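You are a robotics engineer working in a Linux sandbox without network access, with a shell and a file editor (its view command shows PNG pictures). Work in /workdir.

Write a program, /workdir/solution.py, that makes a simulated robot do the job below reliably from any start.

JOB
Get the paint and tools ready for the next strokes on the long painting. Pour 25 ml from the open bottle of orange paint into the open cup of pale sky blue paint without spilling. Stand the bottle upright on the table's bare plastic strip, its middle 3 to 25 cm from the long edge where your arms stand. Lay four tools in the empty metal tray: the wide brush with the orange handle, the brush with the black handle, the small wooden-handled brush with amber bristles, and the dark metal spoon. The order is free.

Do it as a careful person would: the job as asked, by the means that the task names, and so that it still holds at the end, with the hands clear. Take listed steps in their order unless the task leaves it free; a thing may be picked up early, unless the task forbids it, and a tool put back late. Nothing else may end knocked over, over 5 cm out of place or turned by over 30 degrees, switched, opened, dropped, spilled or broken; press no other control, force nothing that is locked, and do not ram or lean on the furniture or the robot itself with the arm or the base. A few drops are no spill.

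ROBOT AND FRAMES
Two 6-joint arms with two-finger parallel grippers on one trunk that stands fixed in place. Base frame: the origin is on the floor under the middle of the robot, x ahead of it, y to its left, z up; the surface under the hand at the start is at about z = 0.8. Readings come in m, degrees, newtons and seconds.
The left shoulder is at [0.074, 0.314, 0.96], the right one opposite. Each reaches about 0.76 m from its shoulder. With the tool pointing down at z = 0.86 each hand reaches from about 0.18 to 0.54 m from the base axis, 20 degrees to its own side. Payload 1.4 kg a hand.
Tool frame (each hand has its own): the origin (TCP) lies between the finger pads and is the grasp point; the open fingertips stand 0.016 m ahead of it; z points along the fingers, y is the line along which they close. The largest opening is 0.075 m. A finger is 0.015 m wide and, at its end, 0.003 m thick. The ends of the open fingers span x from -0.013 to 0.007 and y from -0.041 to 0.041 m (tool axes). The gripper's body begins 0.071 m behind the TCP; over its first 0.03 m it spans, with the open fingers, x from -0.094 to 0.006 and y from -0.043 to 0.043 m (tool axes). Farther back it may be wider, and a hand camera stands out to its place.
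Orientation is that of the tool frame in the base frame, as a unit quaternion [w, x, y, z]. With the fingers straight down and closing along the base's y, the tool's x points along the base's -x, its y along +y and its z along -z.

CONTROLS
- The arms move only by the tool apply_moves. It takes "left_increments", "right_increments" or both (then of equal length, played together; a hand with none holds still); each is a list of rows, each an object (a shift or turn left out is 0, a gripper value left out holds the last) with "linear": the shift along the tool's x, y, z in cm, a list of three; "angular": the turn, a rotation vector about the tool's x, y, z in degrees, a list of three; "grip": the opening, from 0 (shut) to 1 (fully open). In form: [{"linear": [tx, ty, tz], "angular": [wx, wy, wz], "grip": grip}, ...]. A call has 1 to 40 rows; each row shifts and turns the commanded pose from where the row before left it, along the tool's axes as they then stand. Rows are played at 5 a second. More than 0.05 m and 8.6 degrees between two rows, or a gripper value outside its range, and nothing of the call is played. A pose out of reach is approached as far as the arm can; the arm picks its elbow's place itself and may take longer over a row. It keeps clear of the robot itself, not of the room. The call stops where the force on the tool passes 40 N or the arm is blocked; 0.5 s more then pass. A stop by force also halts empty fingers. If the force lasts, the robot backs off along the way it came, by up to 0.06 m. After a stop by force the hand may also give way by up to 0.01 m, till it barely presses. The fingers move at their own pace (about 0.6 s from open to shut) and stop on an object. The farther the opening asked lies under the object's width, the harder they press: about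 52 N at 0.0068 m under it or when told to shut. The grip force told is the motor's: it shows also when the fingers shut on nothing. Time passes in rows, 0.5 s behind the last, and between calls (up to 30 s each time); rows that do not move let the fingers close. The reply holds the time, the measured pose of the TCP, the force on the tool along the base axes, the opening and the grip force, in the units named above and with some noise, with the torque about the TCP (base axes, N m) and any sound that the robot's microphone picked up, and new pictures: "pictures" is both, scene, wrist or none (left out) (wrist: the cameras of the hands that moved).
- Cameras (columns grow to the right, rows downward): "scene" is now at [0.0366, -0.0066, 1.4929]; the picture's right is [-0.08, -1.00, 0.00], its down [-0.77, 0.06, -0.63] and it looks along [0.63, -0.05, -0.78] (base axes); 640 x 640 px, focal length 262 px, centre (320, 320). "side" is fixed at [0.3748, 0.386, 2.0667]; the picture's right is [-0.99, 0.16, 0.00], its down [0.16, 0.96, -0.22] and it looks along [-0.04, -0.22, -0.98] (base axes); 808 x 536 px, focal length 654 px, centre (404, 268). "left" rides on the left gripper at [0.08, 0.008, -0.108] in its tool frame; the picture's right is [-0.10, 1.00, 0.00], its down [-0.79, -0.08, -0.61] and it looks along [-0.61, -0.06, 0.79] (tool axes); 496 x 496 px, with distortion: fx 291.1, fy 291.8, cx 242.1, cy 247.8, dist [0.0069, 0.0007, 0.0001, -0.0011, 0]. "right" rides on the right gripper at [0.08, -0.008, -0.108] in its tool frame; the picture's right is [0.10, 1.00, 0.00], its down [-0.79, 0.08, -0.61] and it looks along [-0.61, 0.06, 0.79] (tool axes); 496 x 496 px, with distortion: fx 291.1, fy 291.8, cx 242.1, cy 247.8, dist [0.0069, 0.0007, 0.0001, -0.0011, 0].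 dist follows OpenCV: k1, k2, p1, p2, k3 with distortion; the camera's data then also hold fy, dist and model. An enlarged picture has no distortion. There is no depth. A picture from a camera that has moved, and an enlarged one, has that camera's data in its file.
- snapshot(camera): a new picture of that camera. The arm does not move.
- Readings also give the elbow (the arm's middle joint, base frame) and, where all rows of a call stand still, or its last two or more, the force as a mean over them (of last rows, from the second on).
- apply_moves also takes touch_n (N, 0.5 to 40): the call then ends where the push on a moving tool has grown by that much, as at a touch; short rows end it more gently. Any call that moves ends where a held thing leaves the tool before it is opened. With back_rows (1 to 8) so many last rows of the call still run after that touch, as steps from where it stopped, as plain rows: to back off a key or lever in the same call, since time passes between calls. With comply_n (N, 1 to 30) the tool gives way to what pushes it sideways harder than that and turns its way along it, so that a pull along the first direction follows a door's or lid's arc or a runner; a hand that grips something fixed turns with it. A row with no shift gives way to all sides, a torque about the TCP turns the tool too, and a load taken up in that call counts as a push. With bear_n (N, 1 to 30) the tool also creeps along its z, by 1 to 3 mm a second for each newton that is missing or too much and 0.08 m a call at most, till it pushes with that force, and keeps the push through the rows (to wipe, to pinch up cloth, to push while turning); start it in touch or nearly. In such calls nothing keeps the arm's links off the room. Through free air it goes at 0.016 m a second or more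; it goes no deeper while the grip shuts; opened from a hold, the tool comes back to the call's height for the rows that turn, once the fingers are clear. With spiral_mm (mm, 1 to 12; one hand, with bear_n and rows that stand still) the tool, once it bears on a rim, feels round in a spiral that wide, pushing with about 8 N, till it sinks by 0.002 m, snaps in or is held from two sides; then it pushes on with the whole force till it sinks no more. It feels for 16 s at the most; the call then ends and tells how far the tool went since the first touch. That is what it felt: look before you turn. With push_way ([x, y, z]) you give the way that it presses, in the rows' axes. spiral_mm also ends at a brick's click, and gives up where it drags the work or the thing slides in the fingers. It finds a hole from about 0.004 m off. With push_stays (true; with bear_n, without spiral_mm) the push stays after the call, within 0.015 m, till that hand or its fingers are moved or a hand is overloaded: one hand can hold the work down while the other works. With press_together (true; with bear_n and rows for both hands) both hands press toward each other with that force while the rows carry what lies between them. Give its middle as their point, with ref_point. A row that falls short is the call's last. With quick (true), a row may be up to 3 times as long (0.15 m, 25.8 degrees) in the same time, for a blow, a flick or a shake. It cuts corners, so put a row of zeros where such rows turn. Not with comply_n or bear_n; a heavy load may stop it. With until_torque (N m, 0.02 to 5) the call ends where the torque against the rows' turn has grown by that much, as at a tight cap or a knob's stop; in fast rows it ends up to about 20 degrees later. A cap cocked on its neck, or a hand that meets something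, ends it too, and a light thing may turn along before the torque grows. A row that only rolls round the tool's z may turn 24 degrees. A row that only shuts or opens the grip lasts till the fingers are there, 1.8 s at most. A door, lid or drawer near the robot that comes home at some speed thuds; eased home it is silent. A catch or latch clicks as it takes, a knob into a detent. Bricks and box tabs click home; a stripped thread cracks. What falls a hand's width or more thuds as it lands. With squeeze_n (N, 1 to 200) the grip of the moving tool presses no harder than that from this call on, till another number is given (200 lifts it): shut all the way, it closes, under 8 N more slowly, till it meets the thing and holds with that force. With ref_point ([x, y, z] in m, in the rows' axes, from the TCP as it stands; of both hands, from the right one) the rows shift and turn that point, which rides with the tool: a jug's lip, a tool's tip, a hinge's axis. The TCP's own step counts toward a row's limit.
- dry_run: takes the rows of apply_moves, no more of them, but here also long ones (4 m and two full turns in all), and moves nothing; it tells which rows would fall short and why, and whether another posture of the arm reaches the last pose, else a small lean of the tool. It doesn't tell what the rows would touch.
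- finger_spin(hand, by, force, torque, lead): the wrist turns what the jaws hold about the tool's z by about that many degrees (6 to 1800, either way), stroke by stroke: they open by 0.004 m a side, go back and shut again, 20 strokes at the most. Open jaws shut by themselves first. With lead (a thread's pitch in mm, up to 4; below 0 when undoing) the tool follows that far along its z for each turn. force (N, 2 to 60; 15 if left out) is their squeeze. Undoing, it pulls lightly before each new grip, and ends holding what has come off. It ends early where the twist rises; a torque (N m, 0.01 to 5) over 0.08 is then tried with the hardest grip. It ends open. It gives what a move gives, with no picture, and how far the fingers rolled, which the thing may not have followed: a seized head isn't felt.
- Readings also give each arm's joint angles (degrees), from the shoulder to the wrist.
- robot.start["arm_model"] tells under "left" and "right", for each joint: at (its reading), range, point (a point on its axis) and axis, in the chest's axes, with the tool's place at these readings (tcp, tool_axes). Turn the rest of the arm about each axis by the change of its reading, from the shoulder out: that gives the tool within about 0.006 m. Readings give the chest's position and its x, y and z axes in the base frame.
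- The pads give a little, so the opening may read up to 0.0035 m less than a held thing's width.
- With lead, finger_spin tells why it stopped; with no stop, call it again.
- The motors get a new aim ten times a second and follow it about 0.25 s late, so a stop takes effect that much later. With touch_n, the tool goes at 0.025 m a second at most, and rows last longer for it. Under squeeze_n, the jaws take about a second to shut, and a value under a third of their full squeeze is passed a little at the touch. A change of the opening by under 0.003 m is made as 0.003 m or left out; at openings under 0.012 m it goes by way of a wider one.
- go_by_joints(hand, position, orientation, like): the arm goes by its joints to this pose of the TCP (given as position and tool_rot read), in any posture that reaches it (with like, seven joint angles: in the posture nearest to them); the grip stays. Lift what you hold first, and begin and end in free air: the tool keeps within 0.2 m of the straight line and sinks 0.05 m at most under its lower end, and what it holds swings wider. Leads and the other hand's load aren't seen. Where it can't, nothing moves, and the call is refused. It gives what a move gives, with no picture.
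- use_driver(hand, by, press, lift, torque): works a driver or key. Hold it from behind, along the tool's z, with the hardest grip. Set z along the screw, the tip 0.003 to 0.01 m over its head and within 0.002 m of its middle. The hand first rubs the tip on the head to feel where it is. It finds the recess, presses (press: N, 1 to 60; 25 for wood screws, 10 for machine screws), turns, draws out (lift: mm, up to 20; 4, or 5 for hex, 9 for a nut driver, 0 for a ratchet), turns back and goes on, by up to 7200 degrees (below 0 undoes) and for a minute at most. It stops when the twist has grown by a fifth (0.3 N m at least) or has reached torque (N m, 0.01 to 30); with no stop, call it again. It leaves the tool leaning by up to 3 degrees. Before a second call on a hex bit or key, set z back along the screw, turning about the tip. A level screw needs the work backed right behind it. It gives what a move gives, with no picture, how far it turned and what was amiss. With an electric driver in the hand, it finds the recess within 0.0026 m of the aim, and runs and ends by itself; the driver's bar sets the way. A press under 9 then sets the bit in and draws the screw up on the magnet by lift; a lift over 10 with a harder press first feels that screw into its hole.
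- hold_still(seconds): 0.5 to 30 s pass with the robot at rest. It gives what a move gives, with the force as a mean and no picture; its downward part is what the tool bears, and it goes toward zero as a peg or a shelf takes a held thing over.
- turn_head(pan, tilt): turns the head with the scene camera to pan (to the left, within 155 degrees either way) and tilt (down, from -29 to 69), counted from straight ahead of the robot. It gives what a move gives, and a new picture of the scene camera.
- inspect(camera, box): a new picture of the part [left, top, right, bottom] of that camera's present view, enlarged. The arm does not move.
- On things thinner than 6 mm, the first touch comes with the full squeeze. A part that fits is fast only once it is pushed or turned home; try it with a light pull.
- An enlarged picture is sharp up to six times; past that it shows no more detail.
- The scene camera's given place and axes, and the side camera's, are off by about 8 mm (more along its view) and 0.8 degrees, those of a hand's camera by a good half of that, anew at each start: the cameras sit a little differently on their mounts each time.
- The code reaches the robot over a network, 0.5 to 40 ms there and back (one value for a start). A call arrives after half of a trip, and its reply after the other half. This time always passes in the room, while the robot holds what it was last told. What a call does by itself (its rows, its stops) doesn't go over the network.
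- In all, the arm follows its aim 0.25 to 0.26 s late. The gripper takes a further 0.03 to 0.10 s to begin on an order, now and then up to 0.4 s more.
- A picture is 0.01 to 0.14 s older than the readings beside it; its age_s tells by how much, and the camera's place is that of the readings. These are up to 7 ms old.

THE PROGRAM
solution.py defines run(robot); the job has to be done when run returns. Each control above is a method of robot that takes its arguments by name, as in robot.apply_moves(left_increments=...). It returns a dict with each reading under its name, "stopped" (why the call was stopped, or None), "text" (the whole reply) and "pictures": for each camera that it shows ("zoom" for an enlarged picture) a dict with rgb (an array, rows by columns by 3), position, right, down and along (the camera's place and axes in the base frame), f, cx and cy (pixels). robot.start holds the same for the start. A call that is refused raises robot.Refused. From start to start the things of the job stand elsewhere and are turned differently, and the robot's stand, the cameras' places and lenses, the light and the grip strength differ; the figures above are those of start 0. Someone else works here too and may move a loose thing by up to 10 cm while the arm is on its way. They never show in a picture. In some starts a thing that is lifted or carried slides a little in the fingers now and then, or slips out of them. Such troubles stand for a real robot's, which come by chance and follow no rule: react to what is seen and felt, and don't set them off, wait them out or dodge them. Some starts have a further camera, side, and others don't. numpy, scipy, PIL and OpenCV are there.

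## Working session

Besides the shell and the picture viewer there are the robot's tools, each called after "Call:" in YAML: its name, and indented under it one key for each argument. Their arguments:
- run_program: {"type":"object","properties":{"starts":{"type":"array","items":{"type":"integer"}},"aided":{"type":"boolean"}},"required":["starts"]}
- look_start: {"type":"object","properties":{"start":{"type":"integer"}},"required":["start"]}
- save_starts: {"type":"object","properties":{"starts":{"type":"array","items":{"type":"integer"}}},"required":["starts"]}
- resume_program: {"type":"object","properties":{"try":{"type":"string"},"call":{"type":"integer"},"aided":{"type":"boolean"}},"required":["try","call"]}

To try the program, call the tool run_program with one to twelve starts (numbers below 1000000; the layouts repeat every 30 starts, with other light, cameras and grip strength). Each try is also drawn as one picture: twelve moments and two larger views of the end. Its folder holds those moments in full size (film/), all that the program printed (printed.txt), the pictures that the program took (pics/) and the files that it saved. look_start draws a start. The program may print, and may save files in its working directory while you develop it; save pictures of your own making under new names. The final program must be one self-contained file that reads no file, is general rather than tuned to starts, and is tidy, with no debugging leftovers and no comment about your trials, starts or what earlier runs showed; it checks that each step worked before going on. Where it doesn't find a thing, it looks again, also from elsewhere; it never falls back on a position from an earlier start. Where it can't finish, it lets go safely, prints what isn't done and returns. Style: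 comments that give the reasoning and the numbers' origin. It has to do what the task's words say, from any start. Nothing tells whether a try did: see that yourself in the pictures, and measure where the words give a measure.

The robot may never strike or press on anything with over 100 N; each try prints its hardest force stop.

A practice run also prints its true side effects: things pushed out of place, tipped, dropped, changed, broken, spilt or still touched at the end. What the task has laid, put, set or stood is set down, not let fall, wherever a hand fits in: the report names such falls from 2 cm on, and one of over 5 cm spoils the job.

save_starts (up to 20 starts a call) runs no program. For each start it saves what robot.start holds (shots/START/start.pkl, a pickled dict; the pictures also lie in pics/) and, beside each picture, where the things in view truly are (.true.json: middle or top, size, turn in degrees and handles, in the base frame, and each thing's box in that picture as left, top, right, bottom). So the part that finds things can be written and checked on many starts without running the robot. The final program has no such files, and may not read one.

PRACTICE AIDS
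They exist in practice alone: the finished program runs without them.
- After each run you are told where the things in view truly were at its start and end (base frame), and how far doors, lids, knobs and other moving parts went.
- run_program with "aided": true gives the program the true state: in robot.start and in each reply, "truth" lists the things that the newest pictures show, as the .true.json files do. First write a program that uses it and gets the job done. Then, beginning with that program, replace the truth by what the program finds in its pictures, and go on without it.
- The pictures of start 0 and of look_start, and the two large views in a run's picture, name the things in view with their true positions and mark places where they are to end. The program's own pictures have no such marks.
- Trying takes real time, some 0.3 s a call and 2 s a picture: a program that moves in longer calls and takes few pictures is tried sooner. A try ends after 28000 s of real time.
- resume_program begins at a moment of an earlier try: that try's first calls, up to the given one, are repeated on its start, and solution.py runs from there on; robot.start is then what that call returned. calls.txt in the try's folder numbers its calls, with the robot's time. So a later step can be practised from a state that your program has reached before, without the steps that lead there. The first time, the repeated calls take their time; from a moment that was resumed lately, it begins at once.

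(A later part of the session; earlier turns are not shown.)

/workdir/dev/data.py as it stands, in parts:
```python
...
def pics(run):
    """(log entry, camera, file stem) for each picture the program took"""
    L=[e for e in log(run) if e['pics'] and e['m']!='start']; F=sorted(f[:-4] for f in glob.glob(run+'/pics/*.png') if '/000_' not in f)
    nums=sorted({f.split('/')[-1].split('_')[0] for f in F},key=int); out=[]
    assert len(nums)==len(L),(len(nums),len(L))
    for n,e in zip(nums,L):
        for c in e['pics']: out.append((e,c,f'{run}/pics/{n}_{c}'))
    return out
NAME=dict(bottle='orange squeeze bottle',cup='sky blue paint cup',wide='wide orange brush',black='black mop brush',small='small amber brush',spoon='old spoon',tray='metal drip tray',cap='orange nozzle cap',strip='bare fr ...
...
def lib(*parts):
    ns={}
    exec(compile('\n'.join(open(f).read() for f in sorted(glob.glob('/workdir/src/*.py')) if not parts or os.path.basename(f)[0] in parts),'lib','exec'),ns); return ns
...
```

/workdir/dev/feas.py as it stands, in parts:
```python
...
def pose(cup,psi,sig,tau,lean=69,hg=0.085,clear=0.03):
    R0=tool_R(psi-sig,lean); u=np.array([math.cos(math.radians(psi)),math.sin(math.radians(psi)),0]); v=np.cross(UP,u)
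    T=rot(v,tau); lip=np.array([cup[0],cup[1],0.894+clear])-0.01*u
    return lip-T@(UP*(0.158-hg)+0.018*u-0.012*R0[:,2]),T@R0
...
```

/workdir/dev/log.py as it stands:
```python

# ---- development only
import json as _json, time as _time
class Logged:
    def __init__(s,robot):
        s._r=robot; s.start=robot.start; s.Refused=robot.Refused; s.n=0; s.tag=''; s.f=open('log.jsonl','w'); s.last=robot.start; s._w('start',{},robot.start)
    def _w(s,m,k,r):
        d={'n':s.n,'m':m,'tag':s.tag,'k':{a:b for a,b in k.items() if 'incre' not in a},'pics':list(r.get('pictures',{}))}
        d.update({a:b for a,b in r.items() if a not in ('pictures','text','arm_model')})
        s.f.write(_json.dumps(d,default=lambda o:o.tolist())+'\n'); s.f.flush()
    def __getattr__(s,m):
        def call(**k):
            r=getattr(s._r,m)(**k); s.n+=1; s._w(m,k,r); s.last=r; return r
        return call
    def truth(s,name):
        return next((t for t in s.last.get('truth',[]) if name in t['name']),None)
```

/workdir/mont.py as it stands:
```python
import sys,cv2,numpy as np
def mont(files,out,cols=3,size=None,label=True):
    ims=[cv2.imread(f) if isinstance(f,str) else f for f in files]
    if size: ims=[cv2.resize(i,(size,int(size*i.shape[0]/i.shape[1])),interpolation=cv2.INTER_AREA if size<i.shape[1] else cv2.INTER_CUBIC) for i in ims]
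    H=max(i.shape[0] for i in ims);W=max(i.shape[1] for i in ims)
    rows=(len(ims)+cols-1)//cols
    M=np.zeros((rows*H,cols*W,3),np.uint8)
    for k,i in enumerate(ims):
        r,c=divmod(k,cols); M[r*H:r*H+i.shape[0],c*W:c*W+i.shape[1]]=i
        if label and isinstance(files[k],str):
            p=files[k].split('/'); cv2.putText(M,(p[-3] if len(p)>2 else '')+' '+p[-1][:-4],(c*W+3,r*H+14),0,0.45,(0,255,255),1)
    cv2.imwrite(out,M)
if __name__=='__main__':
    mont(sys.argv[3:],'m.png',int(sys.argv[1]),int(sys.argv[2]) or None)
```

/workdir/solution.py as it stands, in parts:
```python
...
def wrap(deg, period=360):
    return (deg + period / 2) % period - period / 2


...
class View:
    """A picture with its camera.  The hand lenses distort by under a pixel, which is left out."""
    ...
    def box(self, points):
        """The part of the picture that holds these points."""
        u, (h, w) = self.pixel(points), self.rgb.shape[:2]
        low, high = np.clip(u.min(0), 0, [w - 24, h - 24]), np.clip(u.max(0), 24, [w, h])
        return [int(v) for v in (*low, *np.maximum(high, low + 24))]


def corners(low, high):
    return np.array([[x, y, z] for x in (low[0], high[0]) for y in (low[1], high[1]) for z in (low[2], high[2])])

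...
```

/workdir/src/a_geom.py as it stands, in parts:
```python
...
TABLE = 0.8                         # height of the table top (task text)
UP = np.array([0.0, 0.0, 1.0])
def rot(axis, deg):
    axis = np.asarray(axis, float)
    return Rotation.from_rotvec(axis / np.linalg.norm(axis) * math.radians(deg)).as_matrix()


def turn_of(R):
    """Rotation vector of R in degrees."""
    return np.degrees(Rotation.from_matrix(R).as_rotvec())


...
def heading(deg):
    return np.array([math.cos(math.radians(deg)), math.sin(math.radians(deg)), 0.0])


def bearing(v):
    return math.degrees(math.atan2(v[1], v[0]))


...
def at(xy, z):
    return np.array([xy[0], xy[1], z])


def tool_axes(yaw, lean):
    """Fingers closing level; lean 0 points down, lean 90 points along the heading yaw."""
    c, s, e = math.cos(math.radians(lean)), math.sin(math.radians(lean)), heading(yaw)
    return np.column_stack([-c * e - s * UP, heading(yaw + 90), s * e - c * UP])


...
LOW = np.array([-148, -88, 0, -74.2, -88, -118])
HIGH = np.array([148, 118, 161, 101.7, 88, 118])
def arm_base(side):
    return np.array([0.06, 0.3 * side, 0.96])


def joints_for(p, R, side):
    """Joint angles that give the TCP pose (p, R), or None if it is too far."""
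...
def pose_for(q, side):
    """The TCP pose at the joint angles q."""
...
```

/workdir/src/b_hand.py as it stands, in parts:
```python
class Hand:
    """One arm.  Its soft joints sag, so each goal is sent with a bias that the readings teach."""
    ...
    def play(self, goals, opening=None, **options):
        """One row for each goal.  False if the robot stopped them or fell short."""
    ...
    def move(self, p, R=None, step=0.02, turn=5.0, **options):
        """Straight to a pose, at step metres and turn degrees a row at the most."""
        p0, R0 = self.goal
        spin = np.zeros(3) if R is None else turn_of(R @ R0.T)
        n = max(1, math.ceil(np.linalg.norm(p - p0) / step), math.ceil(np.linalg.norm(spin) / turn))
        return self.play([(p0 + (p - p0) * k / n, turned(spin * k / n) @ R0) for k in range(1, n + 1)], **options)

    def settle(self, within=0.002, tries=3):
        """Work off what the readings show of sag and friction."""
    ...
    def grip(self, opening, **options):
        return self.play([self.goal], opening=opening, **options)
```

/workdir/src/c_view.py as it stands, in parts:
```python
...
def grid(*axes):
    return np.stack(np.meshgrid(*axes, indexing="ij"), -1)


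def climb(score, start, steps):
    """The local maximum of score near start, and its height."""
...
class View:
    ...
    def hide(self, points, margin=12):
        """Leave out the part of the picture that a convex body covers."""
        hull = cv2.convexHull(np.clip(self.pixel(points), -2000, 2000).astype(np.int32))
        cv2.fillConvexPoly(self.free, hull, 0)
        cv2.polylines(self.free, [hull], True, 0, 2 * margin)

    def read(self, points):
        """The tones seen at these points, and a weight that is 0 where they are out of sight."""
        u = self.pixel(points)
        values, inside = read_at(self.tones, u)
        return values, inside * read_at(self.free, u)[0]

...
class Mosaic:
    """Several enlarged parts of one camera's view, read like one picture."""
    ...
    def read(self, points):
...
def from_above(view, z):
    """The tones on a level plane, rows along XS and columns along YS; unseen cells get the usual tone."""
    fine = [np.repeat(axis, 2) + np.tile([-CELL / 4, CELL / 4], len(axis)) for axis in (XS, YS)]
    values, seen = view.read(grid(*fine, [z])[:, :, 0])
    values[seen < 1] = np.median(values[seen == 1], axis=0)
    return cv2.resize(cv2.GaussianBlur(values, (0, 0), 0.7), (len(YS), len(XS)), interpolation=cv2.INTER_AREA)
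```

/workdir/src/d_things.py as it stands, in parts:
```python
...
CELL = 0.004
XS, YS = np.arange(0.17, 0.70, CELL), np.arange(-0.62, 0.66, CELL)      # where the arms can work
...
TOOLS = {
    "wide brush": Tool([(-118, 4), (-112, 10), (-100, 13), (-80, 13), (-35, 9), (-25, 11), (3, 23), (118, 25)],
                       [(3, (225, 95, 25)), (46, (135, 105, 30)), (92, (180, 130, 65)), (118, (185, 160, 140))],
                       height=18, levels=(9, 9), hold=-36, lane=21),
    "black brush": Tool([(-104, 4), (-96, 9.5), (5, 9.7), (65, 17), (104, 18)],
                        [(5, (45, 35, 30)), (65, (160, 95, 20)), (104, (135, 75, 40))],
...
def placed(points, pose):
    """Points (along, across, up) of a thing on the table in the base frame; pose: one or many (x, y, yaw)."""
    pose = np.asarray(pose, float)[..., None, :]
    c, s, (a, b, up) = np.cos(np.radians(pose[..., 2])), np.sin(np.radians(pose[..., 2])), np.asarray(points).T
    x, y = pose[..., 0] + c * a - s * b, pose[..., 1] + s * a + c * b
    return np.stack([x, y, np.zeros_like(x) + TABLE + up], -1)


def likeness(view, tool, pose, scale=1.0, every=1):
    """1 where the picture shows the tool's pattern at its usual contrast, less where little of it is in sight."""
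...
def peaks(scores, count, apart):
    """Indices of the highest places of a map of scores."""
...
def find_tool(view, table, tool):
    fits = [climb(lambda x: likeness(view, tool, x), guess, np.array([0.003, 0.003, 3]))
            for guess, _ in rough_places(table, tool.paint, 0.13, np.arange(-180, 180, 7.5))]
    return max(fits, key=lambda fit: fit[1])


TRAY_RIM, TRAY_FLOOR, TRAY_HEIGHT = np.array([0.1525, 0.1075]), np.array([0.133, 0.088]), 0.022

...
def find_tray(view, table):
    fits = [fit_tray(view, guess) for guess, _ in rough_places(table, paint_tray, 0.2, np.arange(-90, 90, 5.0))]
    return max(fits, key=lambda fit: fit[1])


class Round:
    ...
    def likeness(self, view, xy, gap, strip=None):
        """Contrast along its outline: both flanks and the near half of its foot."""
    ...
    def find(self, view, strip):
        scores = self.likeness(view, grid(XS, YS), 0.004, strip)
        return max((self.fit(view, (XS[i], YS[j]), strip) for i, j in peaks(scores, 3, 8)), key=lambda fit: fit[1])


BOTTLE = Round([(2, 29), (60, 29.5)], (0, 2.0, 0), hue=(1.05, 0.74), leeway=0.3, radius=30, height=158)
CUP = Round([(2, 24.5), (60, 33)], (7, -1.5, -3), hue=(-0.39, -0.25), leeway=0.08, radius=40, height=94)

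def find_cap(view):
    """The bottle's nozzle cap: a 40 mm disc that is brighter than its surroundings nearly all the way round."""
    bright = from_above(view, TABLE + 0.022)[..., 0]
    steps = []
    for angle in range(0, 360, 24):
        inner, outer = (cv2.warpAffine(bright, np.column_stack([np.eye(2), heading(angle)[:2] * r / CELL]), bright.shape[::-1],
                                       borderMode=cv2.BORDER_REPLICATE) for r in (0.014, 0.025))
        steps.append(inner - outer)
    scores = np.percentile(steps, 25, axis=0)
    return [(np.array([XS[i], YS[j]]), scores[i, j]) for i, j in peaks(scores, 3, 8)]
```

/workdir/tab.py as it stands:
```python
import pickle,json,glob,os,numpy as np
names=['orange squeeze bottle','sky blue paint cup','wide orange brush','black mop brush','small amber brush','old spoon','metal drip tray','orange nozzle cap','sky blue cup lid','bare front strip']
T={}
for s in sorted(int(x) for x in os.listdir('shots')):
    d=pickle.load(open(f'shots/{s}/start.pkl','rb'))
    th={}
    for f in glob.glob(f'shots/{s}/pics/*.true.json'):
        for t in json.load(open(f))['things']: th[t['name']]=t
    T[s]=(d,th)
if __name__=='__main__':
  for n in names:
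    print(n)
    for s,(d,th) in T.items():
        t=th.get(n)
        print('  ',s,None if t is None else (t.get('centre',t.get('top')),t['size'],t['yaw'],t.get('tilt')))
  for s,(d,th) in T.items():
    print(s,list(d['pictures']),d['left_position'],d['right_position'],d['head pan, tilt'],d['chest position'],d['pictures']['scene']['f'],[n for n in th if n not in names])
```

```bash
cd /workdir; python3 - <<'E'
s=open('src/d_things.py').read()
i=s.index('def find_cap')
s=s[:i]+'''def find_cap(view, strip):
    """Likely places of the bottle's nozzle cap: a white 40 mm disc, brighter than nearly all around it."""
    level = from_above(view, TABLE + 0.022)
    bright, steps = np.ascontiguousarray(level[..., 0]), []
    for angle in range(0, 360, 24):
        inner, outer = (cv2.warpAffine(bright, np.column_stack([np.eye(2), heading(angle)[:2] * r / CELL]),
                                       bright.shape[::-1], borderMode=cv2.BORDER_REPLICATE) for r in (0.014, 0.025))
        steps.append(inner - outer)
    white = np.linalg.norm((level - strip)[..., 1:] - (-0.11, -0.09), axis=-1) < 0.08
    scores = np.percentile(steps, 25, axis=0) * white
    return [np.array([XS[i], YS[j]]) for i, j in peaks(scores, 4, 8) if scores[i, j] > 0.06]
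'''
open('src/d_things.py','w').write(s)
E
cat > src/e_plan.py <<'E'


# ---------------------------------------------------------------- keeping clear of things
# A finger's sections, measured in pictures of the hand: (z, least x, thickness) in the tool frame.
FINGER = [(0.016, -0.010, 0.003), (0.0, -0.022, 0.008), (-0.020, -0.040, 0.014),
          (-0.040, -0.056, 0.022), (-0.055, -0.080, 0.033), (-0.062, -0.097, 0.037)]


def finger_points(opening, side):
    return np.array([(x, side * (opening / 2 + y), z) for z, least, thick in FINGER
                     for x in np.linspace(least, 0.007, 4) for y in (0, thick)])


def hand_points(opening):
    """Points on the fingers, the body, the motor and the camera, in the tool frame."""
    body = grid(np.linspace(-0.094, 0.006, 4), np.linspace(-1, 1, 5) * (opening / 2 + 0.037), [-0.071, -0.1])
    motor = [np.array([-0.044, 0, z]) + 0.035 * heading(a) for z in (-0.13, -0.17, -0.21) for a in range(0, 360, 45)]
    camera = grid([0.04, 0.075, 0.106], [-0.025, 0.025], [-0.095, -0.13])
    return np.vstack([finger_points(opening, 1), finger_points(opening, -1), body.reshape(-1, 3), motor, camera.reshape(-1, 3)])


def gaps(points, posts):
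    """Distance from the points to each post.  A post is an upright cylinder: (x, y, radius, top)."""
    aside = np.hypot(points[:, None, 0] - posts[:, 0], points[:, None, 1] - posts[:, 1]) - posts[:, 2]
    above = points[:, None, 2] - posts[:, 3]
    return np.where((aside > 0) & (above > 0), np.hypot(aside, above), np.maximum(aside, above)).min(0)


def tool_posts(tool, pose):
    centres = placed(np.outer(tool.beads[:, 0], [1, 0, 0]), pose)
    return np.column_stack([centres[:, :2], tool.beads[:, 1], centres[:, 2] + tool.height])


def tray_posts(pose):
    rim = grid(np.linspace(-1, 1, 21), np.linspace(-1, 1, 15), [0]).reshape(-1, 3)
    rim = placed(rim[np.abs(rim).max(1) == 1] * [*(TRAY_RIM - 0.008), 0], pose)
    return np.column_stack([rim[:, :2], np.tile([0.008, TABLE + TRAY_HEIGHT], (len(rim), 1))])


def joint_path(corners_q, side, step, turn):
    """Poses along straight joint moves, at most step metres and turn degrees apart."""
    poses = []
    for q0, q1 in zip(corners_q, corners_q[1:]):
        probe = [pose_for(q0 + (q1 - q0) * t, side) for t in np.linspace(0, 1, 5)]
        need = max(max(np.linalg.norm(b[0] - a[0]) / step, np.linalg.norm(turn_of(b[1] @ a[1].T)) / turn)
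                   for a, b in zip(probe, probe[1:]))
        n = math.ceil(4 * need - 1e-6)
        poses += [pose_for(q0 + (q1 - q0) * k / n, side) for k in range(1, n + 1)]
    return poses


def nearest_joints(p, R, side):
    """Joints for (p, R); where it is out of reach, for a pose a little nearer or leaning more."""
    inward = heading(bearing(arm_base(side) - p))
    q = next(q for q in (joints_for(p + back * inward, R, side) for back in np.arange(0, 0.4, 0.004)) if q is not None)
    return np.clip(q, LOW + 3, HIGH - 3)


def route(start, end, side, points, posts, step, turn):
    """The lowest way from start to end that keeps the points (tool frame) clear of the posts and the table.

    Returns its poses and the metres of clearance that it lacks.
    """
    def clearances(pose):
        world = points @ pose[1].T + pose[0]
        return np.append(gaps(world, posts), world[:, 2].min() - TABLE)

    # 3 cm covers the errors of the head camera and the arm; next to the ends, no nearer than they are.
    wanted = np.minimum(0.03, np.minimum(clearances(start), clearances(end)) - 0.003)
    options = []
    for height in (0.0, 0.89, 0.93, 0.97, 1.01, 1.06, 1.11):
        for back in (0.0, 0.07, 0.14):
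            ends = [nearest_joints(*pose, side) for pose in (start, end)]
            over = []
            for p, R in (start, end):
                out = at(p - arm_base(side), 0)
                inward = out * min(back, max(0, np.linalg.norm(out) - 0.24)) / np.linalg.norm(out)
                over.append(nearest_joints(at(p, max(p[2], height)) - inward, R, side))
            poses = joint_path([ends[0], *over, ends[1]], side, step, turn)[:-1] + [end]
            lack = max(0.0, max((wanted - clearances(pose)).max() for pose in poses))
            if lack == 0:
                return poses, lack
            options.append((poses, lack))
    return min(options, key=lambda option: option[1])


# ---------------------------------------------------------------- how to take a tool and where to lay it
def opening_for(tool):
    return tool.width + 0.028             # 14 mm a side: twice the error that is left after two looks


def grasp_pose(tool, pose, flip, lean):
    """The fingertips on the table, either side of the place to hold."""
    R = tool_axes(pose[2] + flip, lean)
    tips = placed([(tool.hold, 0, 0)], pose)[0]
    return tips - 0.016 * R[:, 2] * [0.5, 0.5, 1] + 0.007 * math.sin(math.radians(max(lean, 0))) * UP, R


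def laying_pose(tool, slot, flip, lean, roll):
    """The same hold with the tool at slot; rolling it about its own axis buys reach."""
    p, R = grasp_pose(tool, slot, flip, lean)
    axis, tilt = placed([(tool.hold, 0, 0.004)], slot)[0], rot(heading(slot[2]), roll)
    return axis + tilt @ (p - axis) + 0.002 * UP, tilt @ R


def slots(tool, tray, neighbours):
    """Places on the tray's floor as (merit, (x, y, yaw)): its own lane, with even gaps to what lies there."""
    # The spoon's lane is on the side of the left arm, the only one that reaches the spoon.
    yaw = tray[2] + (0 if heading(tray[2] + 90) @ (arm_base(1) - at(tray, 0)) > 0 else 180)
    spare = TRAY_FLOOR[0] - tool.along[-1] - 0.016
    options = []
    for turn in (0, 180):
        for along in np.unique(np.linspace(-1, 1, 5) * max(spare, 0)):
            for across in np.arange(-0.076, 0.077, 0.004):
                slot = np.array([*placed([(along, across, 0)], (*tray[:2], yaw))[0, :2], yaw + turn])
                gap = TRAY_FLOOR[1] - abs(across) - tool.half.max()
                if len(neighbours):
                    own = tool_posts(tool, slot)
                    between = np.linalg.norm(own[:, None, :2] - neighbours[:, :2], axis=-1) - own[:, 2:3] - neighbours[:, 2]
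                    gap = min(gap, between.min())
                if TRAY_FLOOR[1] - abs(across) > tool.half.max():
                    options.append((300 * min(gap, 0.008) + 60 * min(gap, 0.016) - 90 * abs(across - tool.lane), slot))
    return sorted(options, key=lambda option: -option[0])


def comfort(p, R, side, rise):
    """Degrees left to the joints' stops at this pose, and a little above it; the elbow's count half."""
    least = 99.0
    for q in (joints_for(p, R, side), joints_for(p + rise * UP, R, side)):
        if q is None:
            return -99.0
        least = min(least, (q - LOW).min(), (HIGH - q).min(), q[2] / 2)
    return least


def plan_tool(tool, pose, tray, posts, neighbours):
    """The best (merit, clearance, side, flip, lean, slot, roll), or None if no hand can do it."""
    places, points, best = slots(tool, tray, neighbours), hand_points(opening_for(tool)), None
    for side in (1, -1):
        for flip in (0, 180):
            for lean in (0, 10, 20, 30, 40, 50):
                p, R = grasp_pose(tool, pose, flip, lean)
                ease = comfort(p, R, side, 0.05)
                if ease < 6:
                    continue
                clear = min(gaps(points @ R.T + p + rise * UP, posts).min() for rise in (0, 0.04, 0.08))
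                merit = 400 * min(clear, 0.008) + 100 * min(clear, 0.025) + 0.15 * min(ease, 18) - 0.03 * abs(lean - 12)
                for worth, slot in places:
                    if best is not None and merit + worth + 2.7 < best[0]:
                        break
                    for roll in (0, -10, 10, -20, 20):
                        ease = comfort(*laying_pose(tool, slot, flip, lean, roll), side, 0.05)
                        total = merit + worth + 0.15 * min(ease, 18) - 0.07 * abs(roll)
                        if ease >= 6 and (best is None or total > best[0]):
                            best = (total, clear, side, flip, lean, slot, roll)
    return best
E
cat > /tmp/p1.py <<'E'
from data import *
globals().update(lib())
from tab import T
import time
K={'wide brush':'wide','black brush':'black','small brush':'small','spoon':'spoon'}
for s in range(30):
    th={k:T[s][1].get(n) for k,n in NAME.items()}
    for q in (s+30,):
        if q in T: th={k:v or T[q][1].get(NAME[k]) for k,v in th.items()}
    if any(th[k] is None for k in ('wide','black','small','spoon','tray','bottle','cup')): print(s,'missing'); continue
    P={n:np.array([*th[k]['centre'][:2],th[k]['yaw']+180*(k=='spoon')]) for n,k in K.items()}
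    tray=np.array([*th['tray']['centre'][:2],th['tray']['yaw']]); done=[]; out=''; t=time.time()
    for n in TOOLS:
        posts=np.vstack([tray_posts(tray),[[*th['bottle']['centre'][:2],0.03,0.958],[*th['cup']['centre'][:2],0.04,0.894]]]+[tool_posts(TOOLS[m],P[m]) for m in P if m!=n])
        nb=np.vstack([np.zeros((0,4))]+[tool_posts(TOOLS[m],P[m]) for m in done])
        b=plan_tool(TOOLS[n],P[n],tray,posts,nb)
        if b is None: out+=' | NONE'+' '*22; continue
        _,clear,side,flip,lean,slot,roll=b
        e1=comfort(*grasp_pose(TOOLS[n],P[n],flip,lean),side,0.05); e2=comfort(*laying_pose(TOOLS[n],slot,flip,lean,roll),side,0.05)
        own=tool_posts(TOOLS[n],slot); g=(np.linalg.norm(own[:,None,:2]-nb[:,:2],axis=-1)-own[:,2:3]-nb[:,2]).min() if len(nb) else 0
        out+=' | %s c%2.0f l%2d r%3d e%2.0f,%2.0f g%2.0f'%('L' if side>0 else 'R',clear*1000,lean,roll,e1,e2,g*1000); P[n]=slot; done.append(n)
    print('%2d'%s,out,'%.0fs'%(time.time()-t))
E
./py /tmp/p1.py
```

```text
 0  | L c33 l50 r  0 e42,28 g 0 | R c25 l10 r  0 e19,41 g18 | R c70 l10 r  0 e42,44 g 7 | L c74 l20 r  0 e42,20 g10 0s
 1  | L c35 l20 r  0 e51,32 g 0 | L c 4 l20 r  0 e42,20 g11 | R c95 l10 r  0 e45,40 g 8 | L c26 l30 r  0 e31,40 g10 0s
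 2  | L c35 l20 r  0 e51,26 g 0 | R c24 l20 r  0 e17,45 g11 | R c83 l10 r  0 e37,40 g 8 | L c53 l10 r  0 e41,29 g 2 0s
 3  | R c16 l10 r  0 e17,41 g 0 | R c27 l10 r  0 e31,43 g11 | R c82 l10 r  0 e26,44 g 8 | R c102 l30 r  0 e23,48 g10 1s
 4  | R c35 l20 r  0 e16,43 g 0 | R c25 l10 r  0 e17,38 g11 | R c62 l10 r  0 e32,41 g 7 | R c21 l40 r  0 e16,50 g10 1s
 5  | L c35 l20 r  0 e51,30 g 0 | L c14 l20 r  0 e42,18 g11 | R c54 l10 r  0 e39,42 g 7 | L c24 l40 r  0 e44,44 g10 0s
 6  | R c49 l20 r  0 e21,50 g 0 | R c25 l10 r  0 e28,43 g11 | R c19 l10 r  0 e45,44 g 8 | L c39 l30 r  0 e27,19 g 9 1s
 7  | R c29 l40 r  0 e24,44 g 0 | R c60 l10 r  0 e19,45 g18 | R c71 l10 r  0 e35,47 g 7 | L c71 l20 r  0 e46,18 g 2 0s
 8  | L c34 l30 r  0 e50,26 g 0 | R c34 l10 r  0 e19,42 g11 | R c53 l10 r  0 e24,44 g 8 | L c11 l10 r 10 e20,18 g 9 0s
 9  | L c27 l20 r  0 e50,23 g 0 | R c22 l10 r  0 e27,43 g18 | R c33 l10 r  0 e46,41 g 7 | L c40 l10 r  0 e35,26 g 2 0s
10  | L c33 l40 r  0 e51,23 g 0 | R c24 l20 r  0 e18,42 g11 | R c94 l10 r  0 e41,37 g 8 | L c28 l20 r  0 e35,19 g 2 0s
11  | L c39 l20 r  0 e43,32 g 0 | R c21 l10 r  0 e22,42 g11 | R c79 l10 r  0 e21,44 g 8 | L c21 l40 r  0 e12,45 g10 0s
12  | L c35 l20 r  0 e43,32 g 0 | R c25 l10 r  0 e18,42 g11 | R c48 l10 r  0 e32,44 g 8 | L c29 l10 r  0 e28,29 g10 0s
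13  | L c29 l40 r  0 e49,20 g 0 | R c15 l10 r  0 e22,35 g11 | R c80 l10 r  0 e37,36 g 8 | L c46 l10 r-10 e12,20 g10 0s
14  | L c 1 l50 r  0 e52,23 g 0 | R c43 l10 r  0 e19,42 g18 | R c19 l10 r  0 e40,43 g 8 | L c96 l30 r  0 e27,23 g10 0s
15  | L c32 l40 r  0 e34,44 g 0 | L c30 l20 r  0 e39,22 g11 | R c34 l10 r  0 e43,43 g 8 | L c24 l 0 r  0 e 7,17 g 9 0s
16  | L c34 l20 r  0 e51,26 g 0 | R c24 l20 r  0 e17,45 g11 | R c26 l10 r  0 e46,42 g 7 | L c55 l10 r  0 e47,20 g10 0s
17  | L c26 l30 r  0 e44,24 g 0 | R c21 l20 r  0 e20,32 g11 | R c36 l10 r  0 e35,18 g 8 | L c48 l20 r  0 e41,19 g10 0s
18  | R c31 l20 r  0 e25,43 g 0 | R c 7 l10 r  0 e21,33 g18 | R c62 l10 r  0 e21,25 g 7 | L c21 l40 r  0 e43,20 g 9 1s
19  | L c21 l10 r  0 e43,23 g 0 | R c25 l10 r  0 e26,44 g18 | R c78 l10 r  0 e38,44 g 9 | L c24 l10 r  0 e46,32 g 2 0s
20  | L c23 l20 r  0 e51,24 g 0 | R c15 l20 r  0 e23,31 g11 | R c49 l20 r  0 e39,24 g 8 | L c50 l10 r  0 e47,20 g 9 0s
21  | L c36 l10 r  0 e43,20 g 0 | R c30 l20 r  0 e17,48 g11 | R c69 l10 r  0 e38,42 g 8 | L c61 l10 r  0 e44,29 g 2 0s
22  | L c36 l10 r  0 e43,18 g 0 | R c24 l20 r  0 e17,45 g11 | R c108 l10 r  0 e37,40 g 8 | L c28 l20 r  0 e48,35 g 2 0s
23  | L c39 l20 r  0 e50,23 g 0 | R c13 l10 r  0 e33,43 g18 | R c31 l10 r  0 e45,42 g 9 | L c74 l10 r  0 e43,20 g10 0s
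24  | R c35 l20 r  0 e26,50 g 0 | R c25 l10 r  0 e28,43 g11 | R c35 l10 r  0 e42,44 g 8 | L c73 l30 r  0 e32,19 g 9 0s
25  | R c19 l30 r  0 e32,45 g 0 | R c40 l10 r  0 e27,43 g11 | R c81 l10 r  0 e29,45 g 7 | L c64 l30 r  0 e28,19 g 9 0s
26  | R c35 l40 r  0 e34,40 g 0 | R c25 l10 r  0 e34,46 g18 | R c48 l10 r  0 e45,47 g 8 | L c27 l10 r-10 e39,20 g10 0s
27  | L c41 l40 r  0 e52,22 g 0 | R c24 l30 r  0 e17,45 g18 | R c65 l10 r  0 e39,34 g 8 | L c31 l20 r  0 e47,20 g 2 0s
28  | R c39 l20 r  0 e26,50 g 0 | R c19 l10 r  0 e24,43 g11 | R c81 l10 r  0 e37,44 g 8 | L c63 l30 r  0 e37,19 g 9 0s
29  | L c33 l30 r  0 e40,30 g 0 | R c25 l10 r  0 e18,42 g18 | R c79 l10 r  0 e45,44 g 8 | L c28 l10 r  0 e38,29 g10 0s
```

```bash
cd /workdir; python3 - <<'E'
s=open('src/d_things.py').read()
s=s.replace('''TRAY_RIM, TRAY_FLOOR''','''def spot_tool(view, tool, guess, reach):
    """The tool near guess in a hand's picture, and its likeness.

    The hand's height is some mm off, so the scale is fitted too; the pose is right at the place to hold.
    """
    shifts = np.linspace(-reach, reach, 2 * round(reach / 0.005) + 1)
    near = guess + grid(shifts, shifts, np.arange(-12, 13, 4)).reshape(-1, 3)
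    start = near[likeness(view, tool, near, every=11).argmax()]
    fit, score = climb(lambda x: likeness(view, tool, x[:3], x[3], every=2) - (x[3] - 1)**2, (*start, 1),
                       np.array([0.003, 0.003, 2, 0.03]))
    return np.array([*(fit[:2] + (fit[3] - 1) * tool.hold * heading(fit[2])[:2]), fit[2]]), score


TRAY_RIM, TRAY_FLOOR''',1)
open('src/d_things.py','w').write(s)
s=open('src/b_hand.py').read()
s+='''
    def touch_down(self, lowest):
        """Down in small steps until the readings stop following: the force reading is too rough to feel a touch.

        The arm gives about 0.55 N for each mm that it is held back, so this presses with some 4 N.
        """
        self.move(self.goal[0] - 0.01 * UP)          # takes up the joints' friction
        least = self.p[2] - self.goal[0][2]
        while self.goal[0][2] > lowest and not self.stopped:
            if self.p[2] - self.goal[0][2] < least + 0.002:
                self.bias = self.bias + 0.5 * at(self.goal[0] - self.p, 0)
            self.move(self.goal[0] - 0.004 * UP)
            lag = self.p[2] - self.goal[0][2]
            least = min(least + 0.0003, lag)
            if lag > least + 0.006:
                return True
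        return False
'''
open('src/b_hand.py','w').write(s)
E
cat > src/f_job.py <<'E'


# ---------------------------------------------------------------- the job
class Setback(Exception):
    """A step didn't work out; the job looks again and goes on from what it sees."""


class Job:
    def __init__(self, robot):
        self.robot = robot
        self.hands = {1: Hand(robot, "left"), -1: Hand(robot, "right")}
        self.tools, self.tray, self.bottle, self.cup, self.cap = {}, None, None, None, None

    # ---- looking
    def zoom(self, camera, whole, points):
        return View(self.robot.inspect(camera=camera, box=whole.box(points))["pictures"]["zoom"])

    def survey(self, pan=5, tilt=58):
        """Where everything is, from the head camera with both arms parked."""
        self.whole = View(self.robot.turn_head(pan=pan, tilt=tilt)["pictures"]["scene"])
        view = Mosaic([self.zoom("scene", self.whole, corners((0.18, y0, TABLE), (0.66, y1, TABLE)))
                       for y0, y1 in ((-0.2, 0.22), (0.19, 0.62), (-0.6, -0.17))])
        table = from_above(view, TABLE + 0.008)
        self.strip = np.median(table[(XS > 0.33) & (XS < 0.48)].reshape(-1, 3), axis=0)
        self.scores = {}

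        def sure(fit, least):
            self.scores[len(self.scores)] = round(fit[1], 2)
            return fit[0] if fit[1] > least else None

        self.tray = sure(find_tray(view, from_above(view, TABLE + 0.015)), 0.7)
        self.bottle = sure(BOTTLE.find(view, self.strip), 0.6)
        self.cup = sure(CUP.find(view, self.strip), 0.6)
        self.tools = {name: sure(find_tool(view, table, tool), 0.68) for name, tool in TOOLS.items()}
        self.cap = None
        known = self.posts()
        self.cap = next((xy for xy in find_cap(view, self.strip) if gaps(at(xy, TABLE)[None], known).min() > 0.035
                         and not self.in_tray(xy)), None)

    def hand_view(self, hand):
        view = View(self.robot.snapshot(camera=hand.name)["pictures"][hand.name])
        for part in (finger_points(hand.width, 1), finger_points(hand.width, -1),
                     corners((-0.09, -0.07, -0.058), (0.006, 0.07, -0.075))):
            view.hide(part @ hand.R.T + hand.p)
        return view

    def in_tray(self, points, inset=0.0):
        if self.tray is None:
            return False
        local = (np.atleast_2d(points)[:, :2] - self.tray[:2]) @ rot(UP, self.tray[2])[:2, :2]
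        return bool((np.abs(local) < TRAY_RIM - inset).all())

    def is_laid(self, name):
        pose = self.tools[name]
        return pose is not None and self.in_tray(placed(np.outer(TOOLS[name].along[[0, -1]], [1, 0, 0]), pose), 0.004)

    def posts(self, but=()):
        """All that stands or lies on the table, as posts."""
        posts = [np.array([[0.95, y, 0.27, 0.92] for y in np.arange(-0.3, 0.5, 0.1)])]
        posts += [tool_posts(TOOLS[name], pose) for name, pose in self.tools.items() if pose is not None and name not in but]
        for name, xy, radius, height in (("bottle", self.bottle, BOTTLE.radius, BOTTLE.height),
                                         ("cup", self.cup, CUP.radius, CUP.height), ("cap", self.cap, 0.021, 0.057)):
            if xy is not None and name not in but:
                posts.append([[*xy, radius, TABLE + height]])
        if self.tray is not None and "tray" not in but:
            posts.append(tray_posts(self.tray))
        return np.vstack(posts)

    # ---- moving
    def travel(self, hand, p, R, load=None, but=(), **options):
        """To a pose by the lowest clear way; load: points of a held thing in the tool frame."""
        points = hand_points(max(hand.width, options.get("opening", 0)))
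        pace = (0.035, 6.5)
        if load is not None:
            points, pace = np.vstack([points, load]), (0.02, 4.0)
        poses, lack = route(hand.goal, (p, R), hand.side, points, self.posts(but), *pace)
        if lack > 0.012:
            raise Setback(f"no clear way for the {hand.name} hand")
        if not hand.play(poses, **options):
            raise Setback(hand.stopped)

    def park(self, hand):
        """Beside the table, out of the head camera's way."""
        yaw = 70 * hand.side
        self.travel(hand, at(arm_base(hand.side) + 0.24 * heading(yaw), 1.0), tool_axes(yaw, 15))

    # ---- the tools
    def plan(self, name):
        neighbours = [tool_posts(TOOLS[other], pose) for other, pose in self.tools.items()
                      if other != name and pose is not None and self.in_tray(pose)]
        return plan_tool(TOOLS[name], self.tools[name], self.tray, self.posts(but=[name]),
                         np.vstack([np.zeros((0, 4)), *neighbours]))

    def lay(self, name, plan):
        tool, (_, _, side, flip, lean, slot, roll) = TOOLS[name], plan
        hand, pose = self.hands[side], self.tools[name]
        for rise, reach, more_lean in ((0.085, 0.06, max(0, 18 - lean)), (0.035, 0.02, 0)):
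            p, R = grasp_pose(tool, pose, flip, lean + more_lean)
            if rise > 0.05:
                self.travel(hand, p + rise * UP, R, opening=0.075)
            else:
                hand.move(p + rise * UP, R, opening=opening_for(tool))
            hand.settle(0.004)
            self.note('look', name, pose, rise)
            pose, score = spot_tool(self.hand_view(hand), tool, pose, reach)
            self.note('spot', name, pose, score)
            if score < 0.55:
                raise Setback(f"the {name} isn't where it was")
        p, R = grasp_pose(tool, pose, flip, lean)
        hand.move(p + 0.035 * UP, R)
        hand.settle()
        if not hand.touch_down(p[2] - 0.03):
            raise Setback("the fingers didn't meet the table")
        self.note('touch', name, pose, hand.p - p)
        hand.move(hand.goal[0] + 0.004 * UP)
        hand.grip(0)
        self.note('grip', name, pose, hand.width)
        load = (placed([(a, b * w, up) for a, w in tool.beads for b in (-1, 1) for up in (0, tool.height)], pose) - p) @ R
        hand.move(p + 0.05 * UP, step=0.012)
        self.note('lift', name, pose, hand.width)
        offset = at(pose - self.tools[name], 0)
        p, R = laying_pose(tool, slot, flip, lean, roll)
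        self.travel(hand, p + offset + 0.05 * UP, R, load, but=[name])
        hand.settle()
        self.note('over', name, slot, offset)
        self.hand_view(hand)
        self.zoom("scene", self.whole, corners((*(self.tray[:2] - 0.19), TABLE), (*(self.tray[:2] + 0.19), TABLE)))
        hand.move(hand.goal[0] - 0.012 * UP)
        hand.touch_down(p[2] - 0.03)
        self.note('down', name, slot, hand.p - p - offset)
        hand.move(hand.goal[0] + 0.004 * UP)
        hand.grip(tool.width + 0.014)
        hand.move(hand.goal[0] + 0.06 * UP)
        self.note('laid', name, slot, 0)
        self.tools[name] = slot
        self.park(hand)
E
cat > dev/e_tools.py <<'E'
_K={'wide brush':'wide orange','black brush':'black mop','small brush':'small amber','spoon':'old spoon'}
def _note(s,what,name,pose,x):
    t=s.robot.truth(_K[name]); s.robot.tag=what+' '+name; o=''
    if t: o='true-pose %s yaw %.1f z %.3f tilt %s'%(((np.array(t['centre'][:2])-pose[:2])*1000).round(0),wrap(t['yaw']+180*(name=='spoon')-pose[2]),t['centre'][2],t['tilt'])
    print('%5.1f'%s.robot.last['time'],what,name,np.round(x,4),o,file=_F,flush=True)
Job.note=_note
def run(robot):
    global _F; _F=open('notes.txt','w')
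    robot=Logged(robot); j=Job(robot)
    for h in j.hands.values():
        h.move(at(h.p,1.0),step=0.03); j.park(h)
    for name in TOOLS:
        robot.tag='survey'; j.survey(); print(j.scores,j.cap,file=_F)
        plan=j.plan(name); print(plan,file=_F)
        j.lay(name,plan)
    robot.tag='survey'; j.survey(); print(j.scores,[j.is_laid(n) for n in TOOLS],file=_F,flush=True)
E
cat > build <<'E'
#!/bin/bash
cd /workdir; cat src/*.py dev/log.py dev/$1.py > solution.py; python3 -c "import solution"
E
chmod +x build; ./build e_tools
```

```text
(no output)
```

Call:
run_program:
  starts: [0]
  aided: true

```text
start 0: the program crashed; ended at 21 s after 11 calls; force stops 0; side effects: none; picture: runs/016_start0/film.png
truly, at the start (base frame, m): orange squeeze bottle middle [0.539, 0.444, 0.879], turned 92.0 degrees; sky blue paint cup middle [0.52, 0.21, 0.847], turned -90.0 degrees; bare front strip top [0.41, 0.081, 0.8], turned -90.0 degrees; wide orange brush middle [0.417, 0.127, 0.809], turned 177.0 degrees; metal drip tray middle [0.425, -0.13, 0.811], turned 0.0 degrees; black mop brush middle [0.421, 0.036, 0.81], turned 0.0 degrees; small amber brush middle [0.428, -0.35, 0.804], turned -25.0 degrees; old spoon middle [0.343, 0.254, 0.803], turned -130.0 degrees; orange nozzle tip middle [0.4, 0.5, 0.851], turned -90.0 degrees; orange nozzle cap middle [0.4, 0.5, 0.826], turned -90.0 degrees; sky blue cup lid middle [0.48, 0.6, 0.803], turned -90.0 degrees; canvas riser middle [0.73, -0.192, 0.83], turned -76.0 degrees; aqua cup lid middle [0.673, 0.613, 0.886], turned 10.0 degrees; aqua paint cup middle [0.673, 0.613, 0.843], turned 10.0 degrees; viridian cup lid middle [0.719, 0.532, 0.898], turned -50.0 degrees; viridian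 paint cup middle [0.719, 0.531, 0.849], turned -50.0 degrees
truly, at the end (base frame, m): orange squeeze bottle middle [0.539, 0.444, 0.879], turned 92.0 degrees; sky blue paint cup middle [0.52, 0.21, 0.847], turned -90.0 degrees; bare front strip top [0.41, 0.081, 0.8], turned -90.0 degrees; wide orange brush middle [0.417, 0.127, 0.809], turned 177.0 degrees; metal drip tray middle [0.425, -0.13, 0.811], turned 0.0 degrees; black mop brush middle [0.421, 0.036, 0.81], turned 0.0 degrees; small amber brush middle [0.428, -0.35, 0.804], turned -25.0 degrees; old spoon middle [0.343, 0.254, 0.803], turned -130.0 degrees; orange nozzle cap middle [0.4, 0.5, 0.826], turned -90.0 degrees; canvas riser middle [0.726, 0.374, 0.83], turned -90.0 degrees; long painted canvas middle [0.852, 0.095, 0.878], turned -90.0 degrees; canvas riser middle [0.73, -0.192, 0.83], turned -76.0 degrees
Traceback (most recent call last):
  File "solution.py", line 796, in run
    j.lay(name,plan)
    ~~~~~^^^^^^^^^^^
  File "solution.py", line 735, in lay
    self.note('spot', name, pose, score)
    ~~~~~~~~~^^^^^^^^^^^^^^^^^^^^^^^^^^^
  File "solution.py", line 786, in _note
    print('%5.1f'%s.robot.last['time'],what,name,np.round(x,4),o,file=_F,flush=True)
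                  ~~~~~~~~~~~~^^^^^^^^
KeyError: 'time'
```

```bash
cd /workdir; wc -l src/*; sed -i 's/s.last=r; return r/s.last={**s.last,**r}; return r/' dev/log.py; cat runs/016_start0/notes.txt; ./build e_tools
```

```text
   99 src/a_geom.py
   75 src/b_hand.py
   90 src/c_view.py
  209 src/d_things.py
  156 src/e_plan.py
  136 src/f_job.py
  765 total
{0: np.float32(0.95), 1: 0.93, 2: 0.97, 3: 0.91, 4: 0.92, 5: 0.89, 6: 0.83} [0.378 0.492]
(np.float64(13.230000000000008), np.float64(0.026233117285072164), 1, 180, 50, array([ 4.06356145e-01, -9.95311711e-02,  1.80500000e+02]), 0)
 20.8 look wide brush 0.085 true-pose [14. -6.] yaw -0.1 z 0.809 tilt 2
```

Call:
run_program:
  starts: [0]
  aided: true

```text
start 0: the program ran to its end; ended at 194 s after 186 calls; force stops 0; side effects: none; picture: runs/017_start0/film.png
truly, at the start (base frame, m): orange squeeze bottle middle [0.539, 0.444, 0.879], turned 92.0 degrees; sky blue paint cup middle [0.52, 0.21, 0.847], turned -90.0 degrees; bare front strip top [0.41, 0.081, 0.8], turned -90.0 degrees; wide orange brush middle [0.417, 0.127, 0.809], turned 177.0 degrees; metal drip tray middle [0.425, -0.13, 0.811], turned 0.0 degrees; black mop brush middle [0.421, 0.036, 0.81], turned 0.0 degrees; small amber brush middle [0.428, -0.35, 0.804], turned -25.0 degrees; old spoon middle [0.343, 0.254, 0.803], turned -130.0 degrees; orange nozzle tip middle [0.4, 0.5, 0.851], turned -90.0 degrees; orange nozzle cap middle [0.4, 0.5, 0.826], turned -90.0 degrees; sky blue cup lid middle [0.48, 0.6, 0.803], turned -90.0 degrees; canvas riser middle [0.73, -0.192, 0.83], turned -76.0 degrees; aqua cup lid middle [0.673, 0.613, 0.886], turned 10.0 degrees; aqua paint cup middle [0.673, 0.613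, 0.843], turned 10.0 degrees; viridian cup lid middle [0.719, 0.532, 0.898], turned -50.0 degrees; viridian paint cup middle [0.719, 0.531, 0.849], turned -50.0 degrees
truly, at the end (base frame, m): orange squeeze bottle middle [0.539, 0.444, 0.879], turned 92.0 degrees; sky blue paint cup middle [0.52, 0.21, 0.847], turned -90.0 degrees; bare front strip top [0.41, 0.081, 0.8], turned -90.0 degrees; wide orange brush middle [0.413, -0.121, 0.813], turned -180.0 degrees; metal drip tray middle [0.425, -0.13, 0.811], turned 0.0 degrees; black mop brush middle [0.413, -0.16, 0.814], turned -1.0 degrees; small amber brush middle [0.394, -0.206, 0.808], turned -1.0 degrees; old spoon middle [0.403, -0.077, 0.807], turned 177.0 degrees; orange nozzle cap middle [0.4, 0.5, 0.826], turned -90.0 degrees; sky blue cup lid middle [0.48, 0.6, 0.803], turned -90.0 degrees
```

```bash
cd /workdir; cat runs/017_start0/notes.txt | cut -c1-170; cat > /tmp/v1.py <<'E'
from data import *
import sys
run=sys.argv[1]; P=pics(run)
F=[f+'.png' for e,c,f in P if e['tag'].split(' ')[0] in sys.argv[2].split(',')]
mont(F,'m.png',int(sys.argv[3]),int(sys.argv[4]))
E
./py /tmp/v1.py runs/017_start0 look,over 4 400
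```

```text
{0: np.float32(0.95), 1: 0.93, 2: 0.97, 3: 0.91, 4: 0.92, 5: 0.89, 6: 0.83} [0.378 0.492]
(np.float64(13.230000000000008), np.float64(0.026233117285072164), 1, 180, 50, array([ 4.06356145e-01, -9.95311711e-02,  1.80500000e+02]), 0)
 20.5 look wide brush 0.085 true-pose [14. -6.] yaw -0.1 z 0.809 tilt 2
 20.5 spot wide brush 0.9025 true-pose [11.  3.] yaw -3.4 z 0.809 tilt 2
 22.8 look wide brush 0.035 true-pose [11.  3.] yaw -3.4 z 0.809 tilt 2
 22.8 spot wide brush 0.6779 true-pose [16.  3.] yaw -2.6 z 0.809 tilt 2
 34.1 touch wide brush [ 0.0023 -0.0011 -0.0063] true-pose [15.  0.] yaw -7.6 z 0.809 tilt 4
 35.8 grip wide brush 0.0244 true-pose [14. -5.] yaw -4.6 z 0.811 tilt 10
 37.5 lift wide brush 0.0244 true-pose [-2.  5.] yaw -5.6 z 0.855 tilt 10
 41.4 over wide brush [-0.0021 -0.0094  0.    ] true-pose [ 1. -9.] yaw -5.5 z 0.860 tilt 10
 48.5 down wide brush [ 0.003  -0.0031  0.01  ] true-pose [  5. -14.] yaw -5.5 z 0.819 tilt 11
 51.5 laid wide brush 0 true-pose [  6. -11.] yaw -1.5 z 0.813 tilt 3
{0: np.float32(0.94), 1: 0.93, 2: 0.97, 3: 0.86, 4: 0.92, 5: 0.89, 6: 0.83} [0.378 0.492]
(np.float64(14.010220334220616), np.float64(0.02290220334220615), -1, 0, 10, array([ 0.39381057, -0.15167754,  0.5       ]), 0)
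 72.3 look black brush 0.085 true-pose [15. -7.] yaw -0.1 z 0.810 tilt 4
 72.3 spot black brush 0.9145 true-pose [-0. -4.] yaw -1.2 z 0.810 tilt 4
 74.3 look black brush 0.035 true-pose [-0. -4.] yaw -1.2 z 0.810 tilt 4
 74.3 spot black brush 0.9069 true-pose [-3. -3.] yaw -0.9 z 0.810 tilt 4
 81.4 touch black brush [0.0005 0.0007 0.003 ] true-pose [-3. -3.] yaw -0.9 z 0.810 tilt 4
 83.2 grip black brush 0.02 true-pose [-3.  1.] yaw -0.9 z 0.810 tilt 5
 84.7 lift black brush 0.02 true-pose [-8. -5.] yaw -0.9 z 0.843 tilt 7
 88.9 over black brush [ 0.0186 -0.0049  0.    ] true-pose [15. -7.] yaw -1.5 z 0.858 tilt 10
 97.4 down black brush [0.0019 0.0009 0.0036] true-pose [19. -5.] yaw -1.5 z 0.814 tilt 9
100.3 laid black brush 0 true-pose [19. -8.] yaw -1.5 z 0.814 tilt 8
{0: np.float32(0.94), 1: 0.93, 2: 0.97, 3: 0.86, 4: 0.87, 5: 0.89, 6: 0.83} [0.378 0.492]
(np.float64(13.020000000000001), np.float64(0.0642693217967095), -1, 0, 10, array([ 0.37212557, -0.18786816,  0.5       ]), 0)
114.9 look small brush 0.085 true-pose [ 21. -18.] yaw -0.1 z 0.804 tilt 1
114.9 spot small brush 0.866 true-pose [ 2. -5.] yaw -1.6 z 0.804 tilt 1
116.1 look small brush 0.035 true-pose [ 2. -5.] yaw -1.6 z 0.804 tilt 1
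116.1 spot small brush 0.8494 true-pose [ 0. -1.] yaw -0.9 z 0.804 tilt 1
124.7 touch small brush [0.0008 0.     0.0005] true-pose [ 0. -1.] yaw -0.9 z 0.804 tilt 1
126.8 grip small brush 0.0178 true-pose [5. 8.] yaw -1.9 z 0.804 tilt 1
128.3 lift small brush 0.0177 true-pose [-5.  6.] yaw -1.9 z 0.844 tilt 2
131.9 over small brush [ 0.0208 -0.017   0.    ] true-pose [ 21. -19.] yaw -2.5 z 0.855 tilt 1
141.1 down small brush [ 0.0002 -0.0002  0.0015] true-pose [ 22. -18.] yaw -1.5 z 0.808 tilt 1
144.0 laid small brush 0 true-pose [ 22. -19.] yaw -1.5 z 0.808 tilt 4
{0: np.float32(0.94), 1: 0.93, 2: 0.97, 3: 0.82, 4: 0.87, 5: 0.78, 6: 0.83} [0.378 0.492]
(np.float64(13.774211294641905), np.float64(0.06371023380429273), 1, 0, 10, array([ 0.38597309, -0.05974228,  0.5       ]), 0)
157.6 look spoon 0.085 true-pose [14. -4.] yaw 0.2 z 0.803 tilt 4
157.6 spot spoon 0.8209 true-pose [5. 7.] yaw -3.0 z 0.803 tilt 4
158.8 look spoon 0.035 true-pose [5. 7.] yaw -3.0 z 0.803 tilt 4
158.8 spot spoon 0.8031 true-pose [4. 6.] yaw -3.2 z 0.803 tilt 4
166.6 touch spoon [ 0.0006  0.0004 -0.0016] true-pose [4. 6.] yaw -3.2 z 0.803 tilt 4
168.4 grip spoon 0.0094 true-pose [1. 8.] yaw -4.2 z 0.803 tilt 3
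169.9 lift spoon 0.0094 true-pose [1. 6.] yaw -4.2 z 0.848 tilt 3
175.8 over spoon [ 0.0097 -0.0105  0.    ] true-pose [ 16. -17.] yaw -3.5 z 0.854 tilt 3
183.5 down spoon [-0.     -0.0012  0.0025] true-pose [ 17. -18.] yaw -3.5 z 0.807 tilt 4
186.5 laid spoon 0 true-pose [ 17. -17.] yaw -3.5 z 0.807 tilt 4
{0: np.float32(0.94), 1: 0.93, 2: 0.98, 3: 0.72, 4: 0.81, 5: 0.77, 6: 0.73} [True, True, True, True]
```

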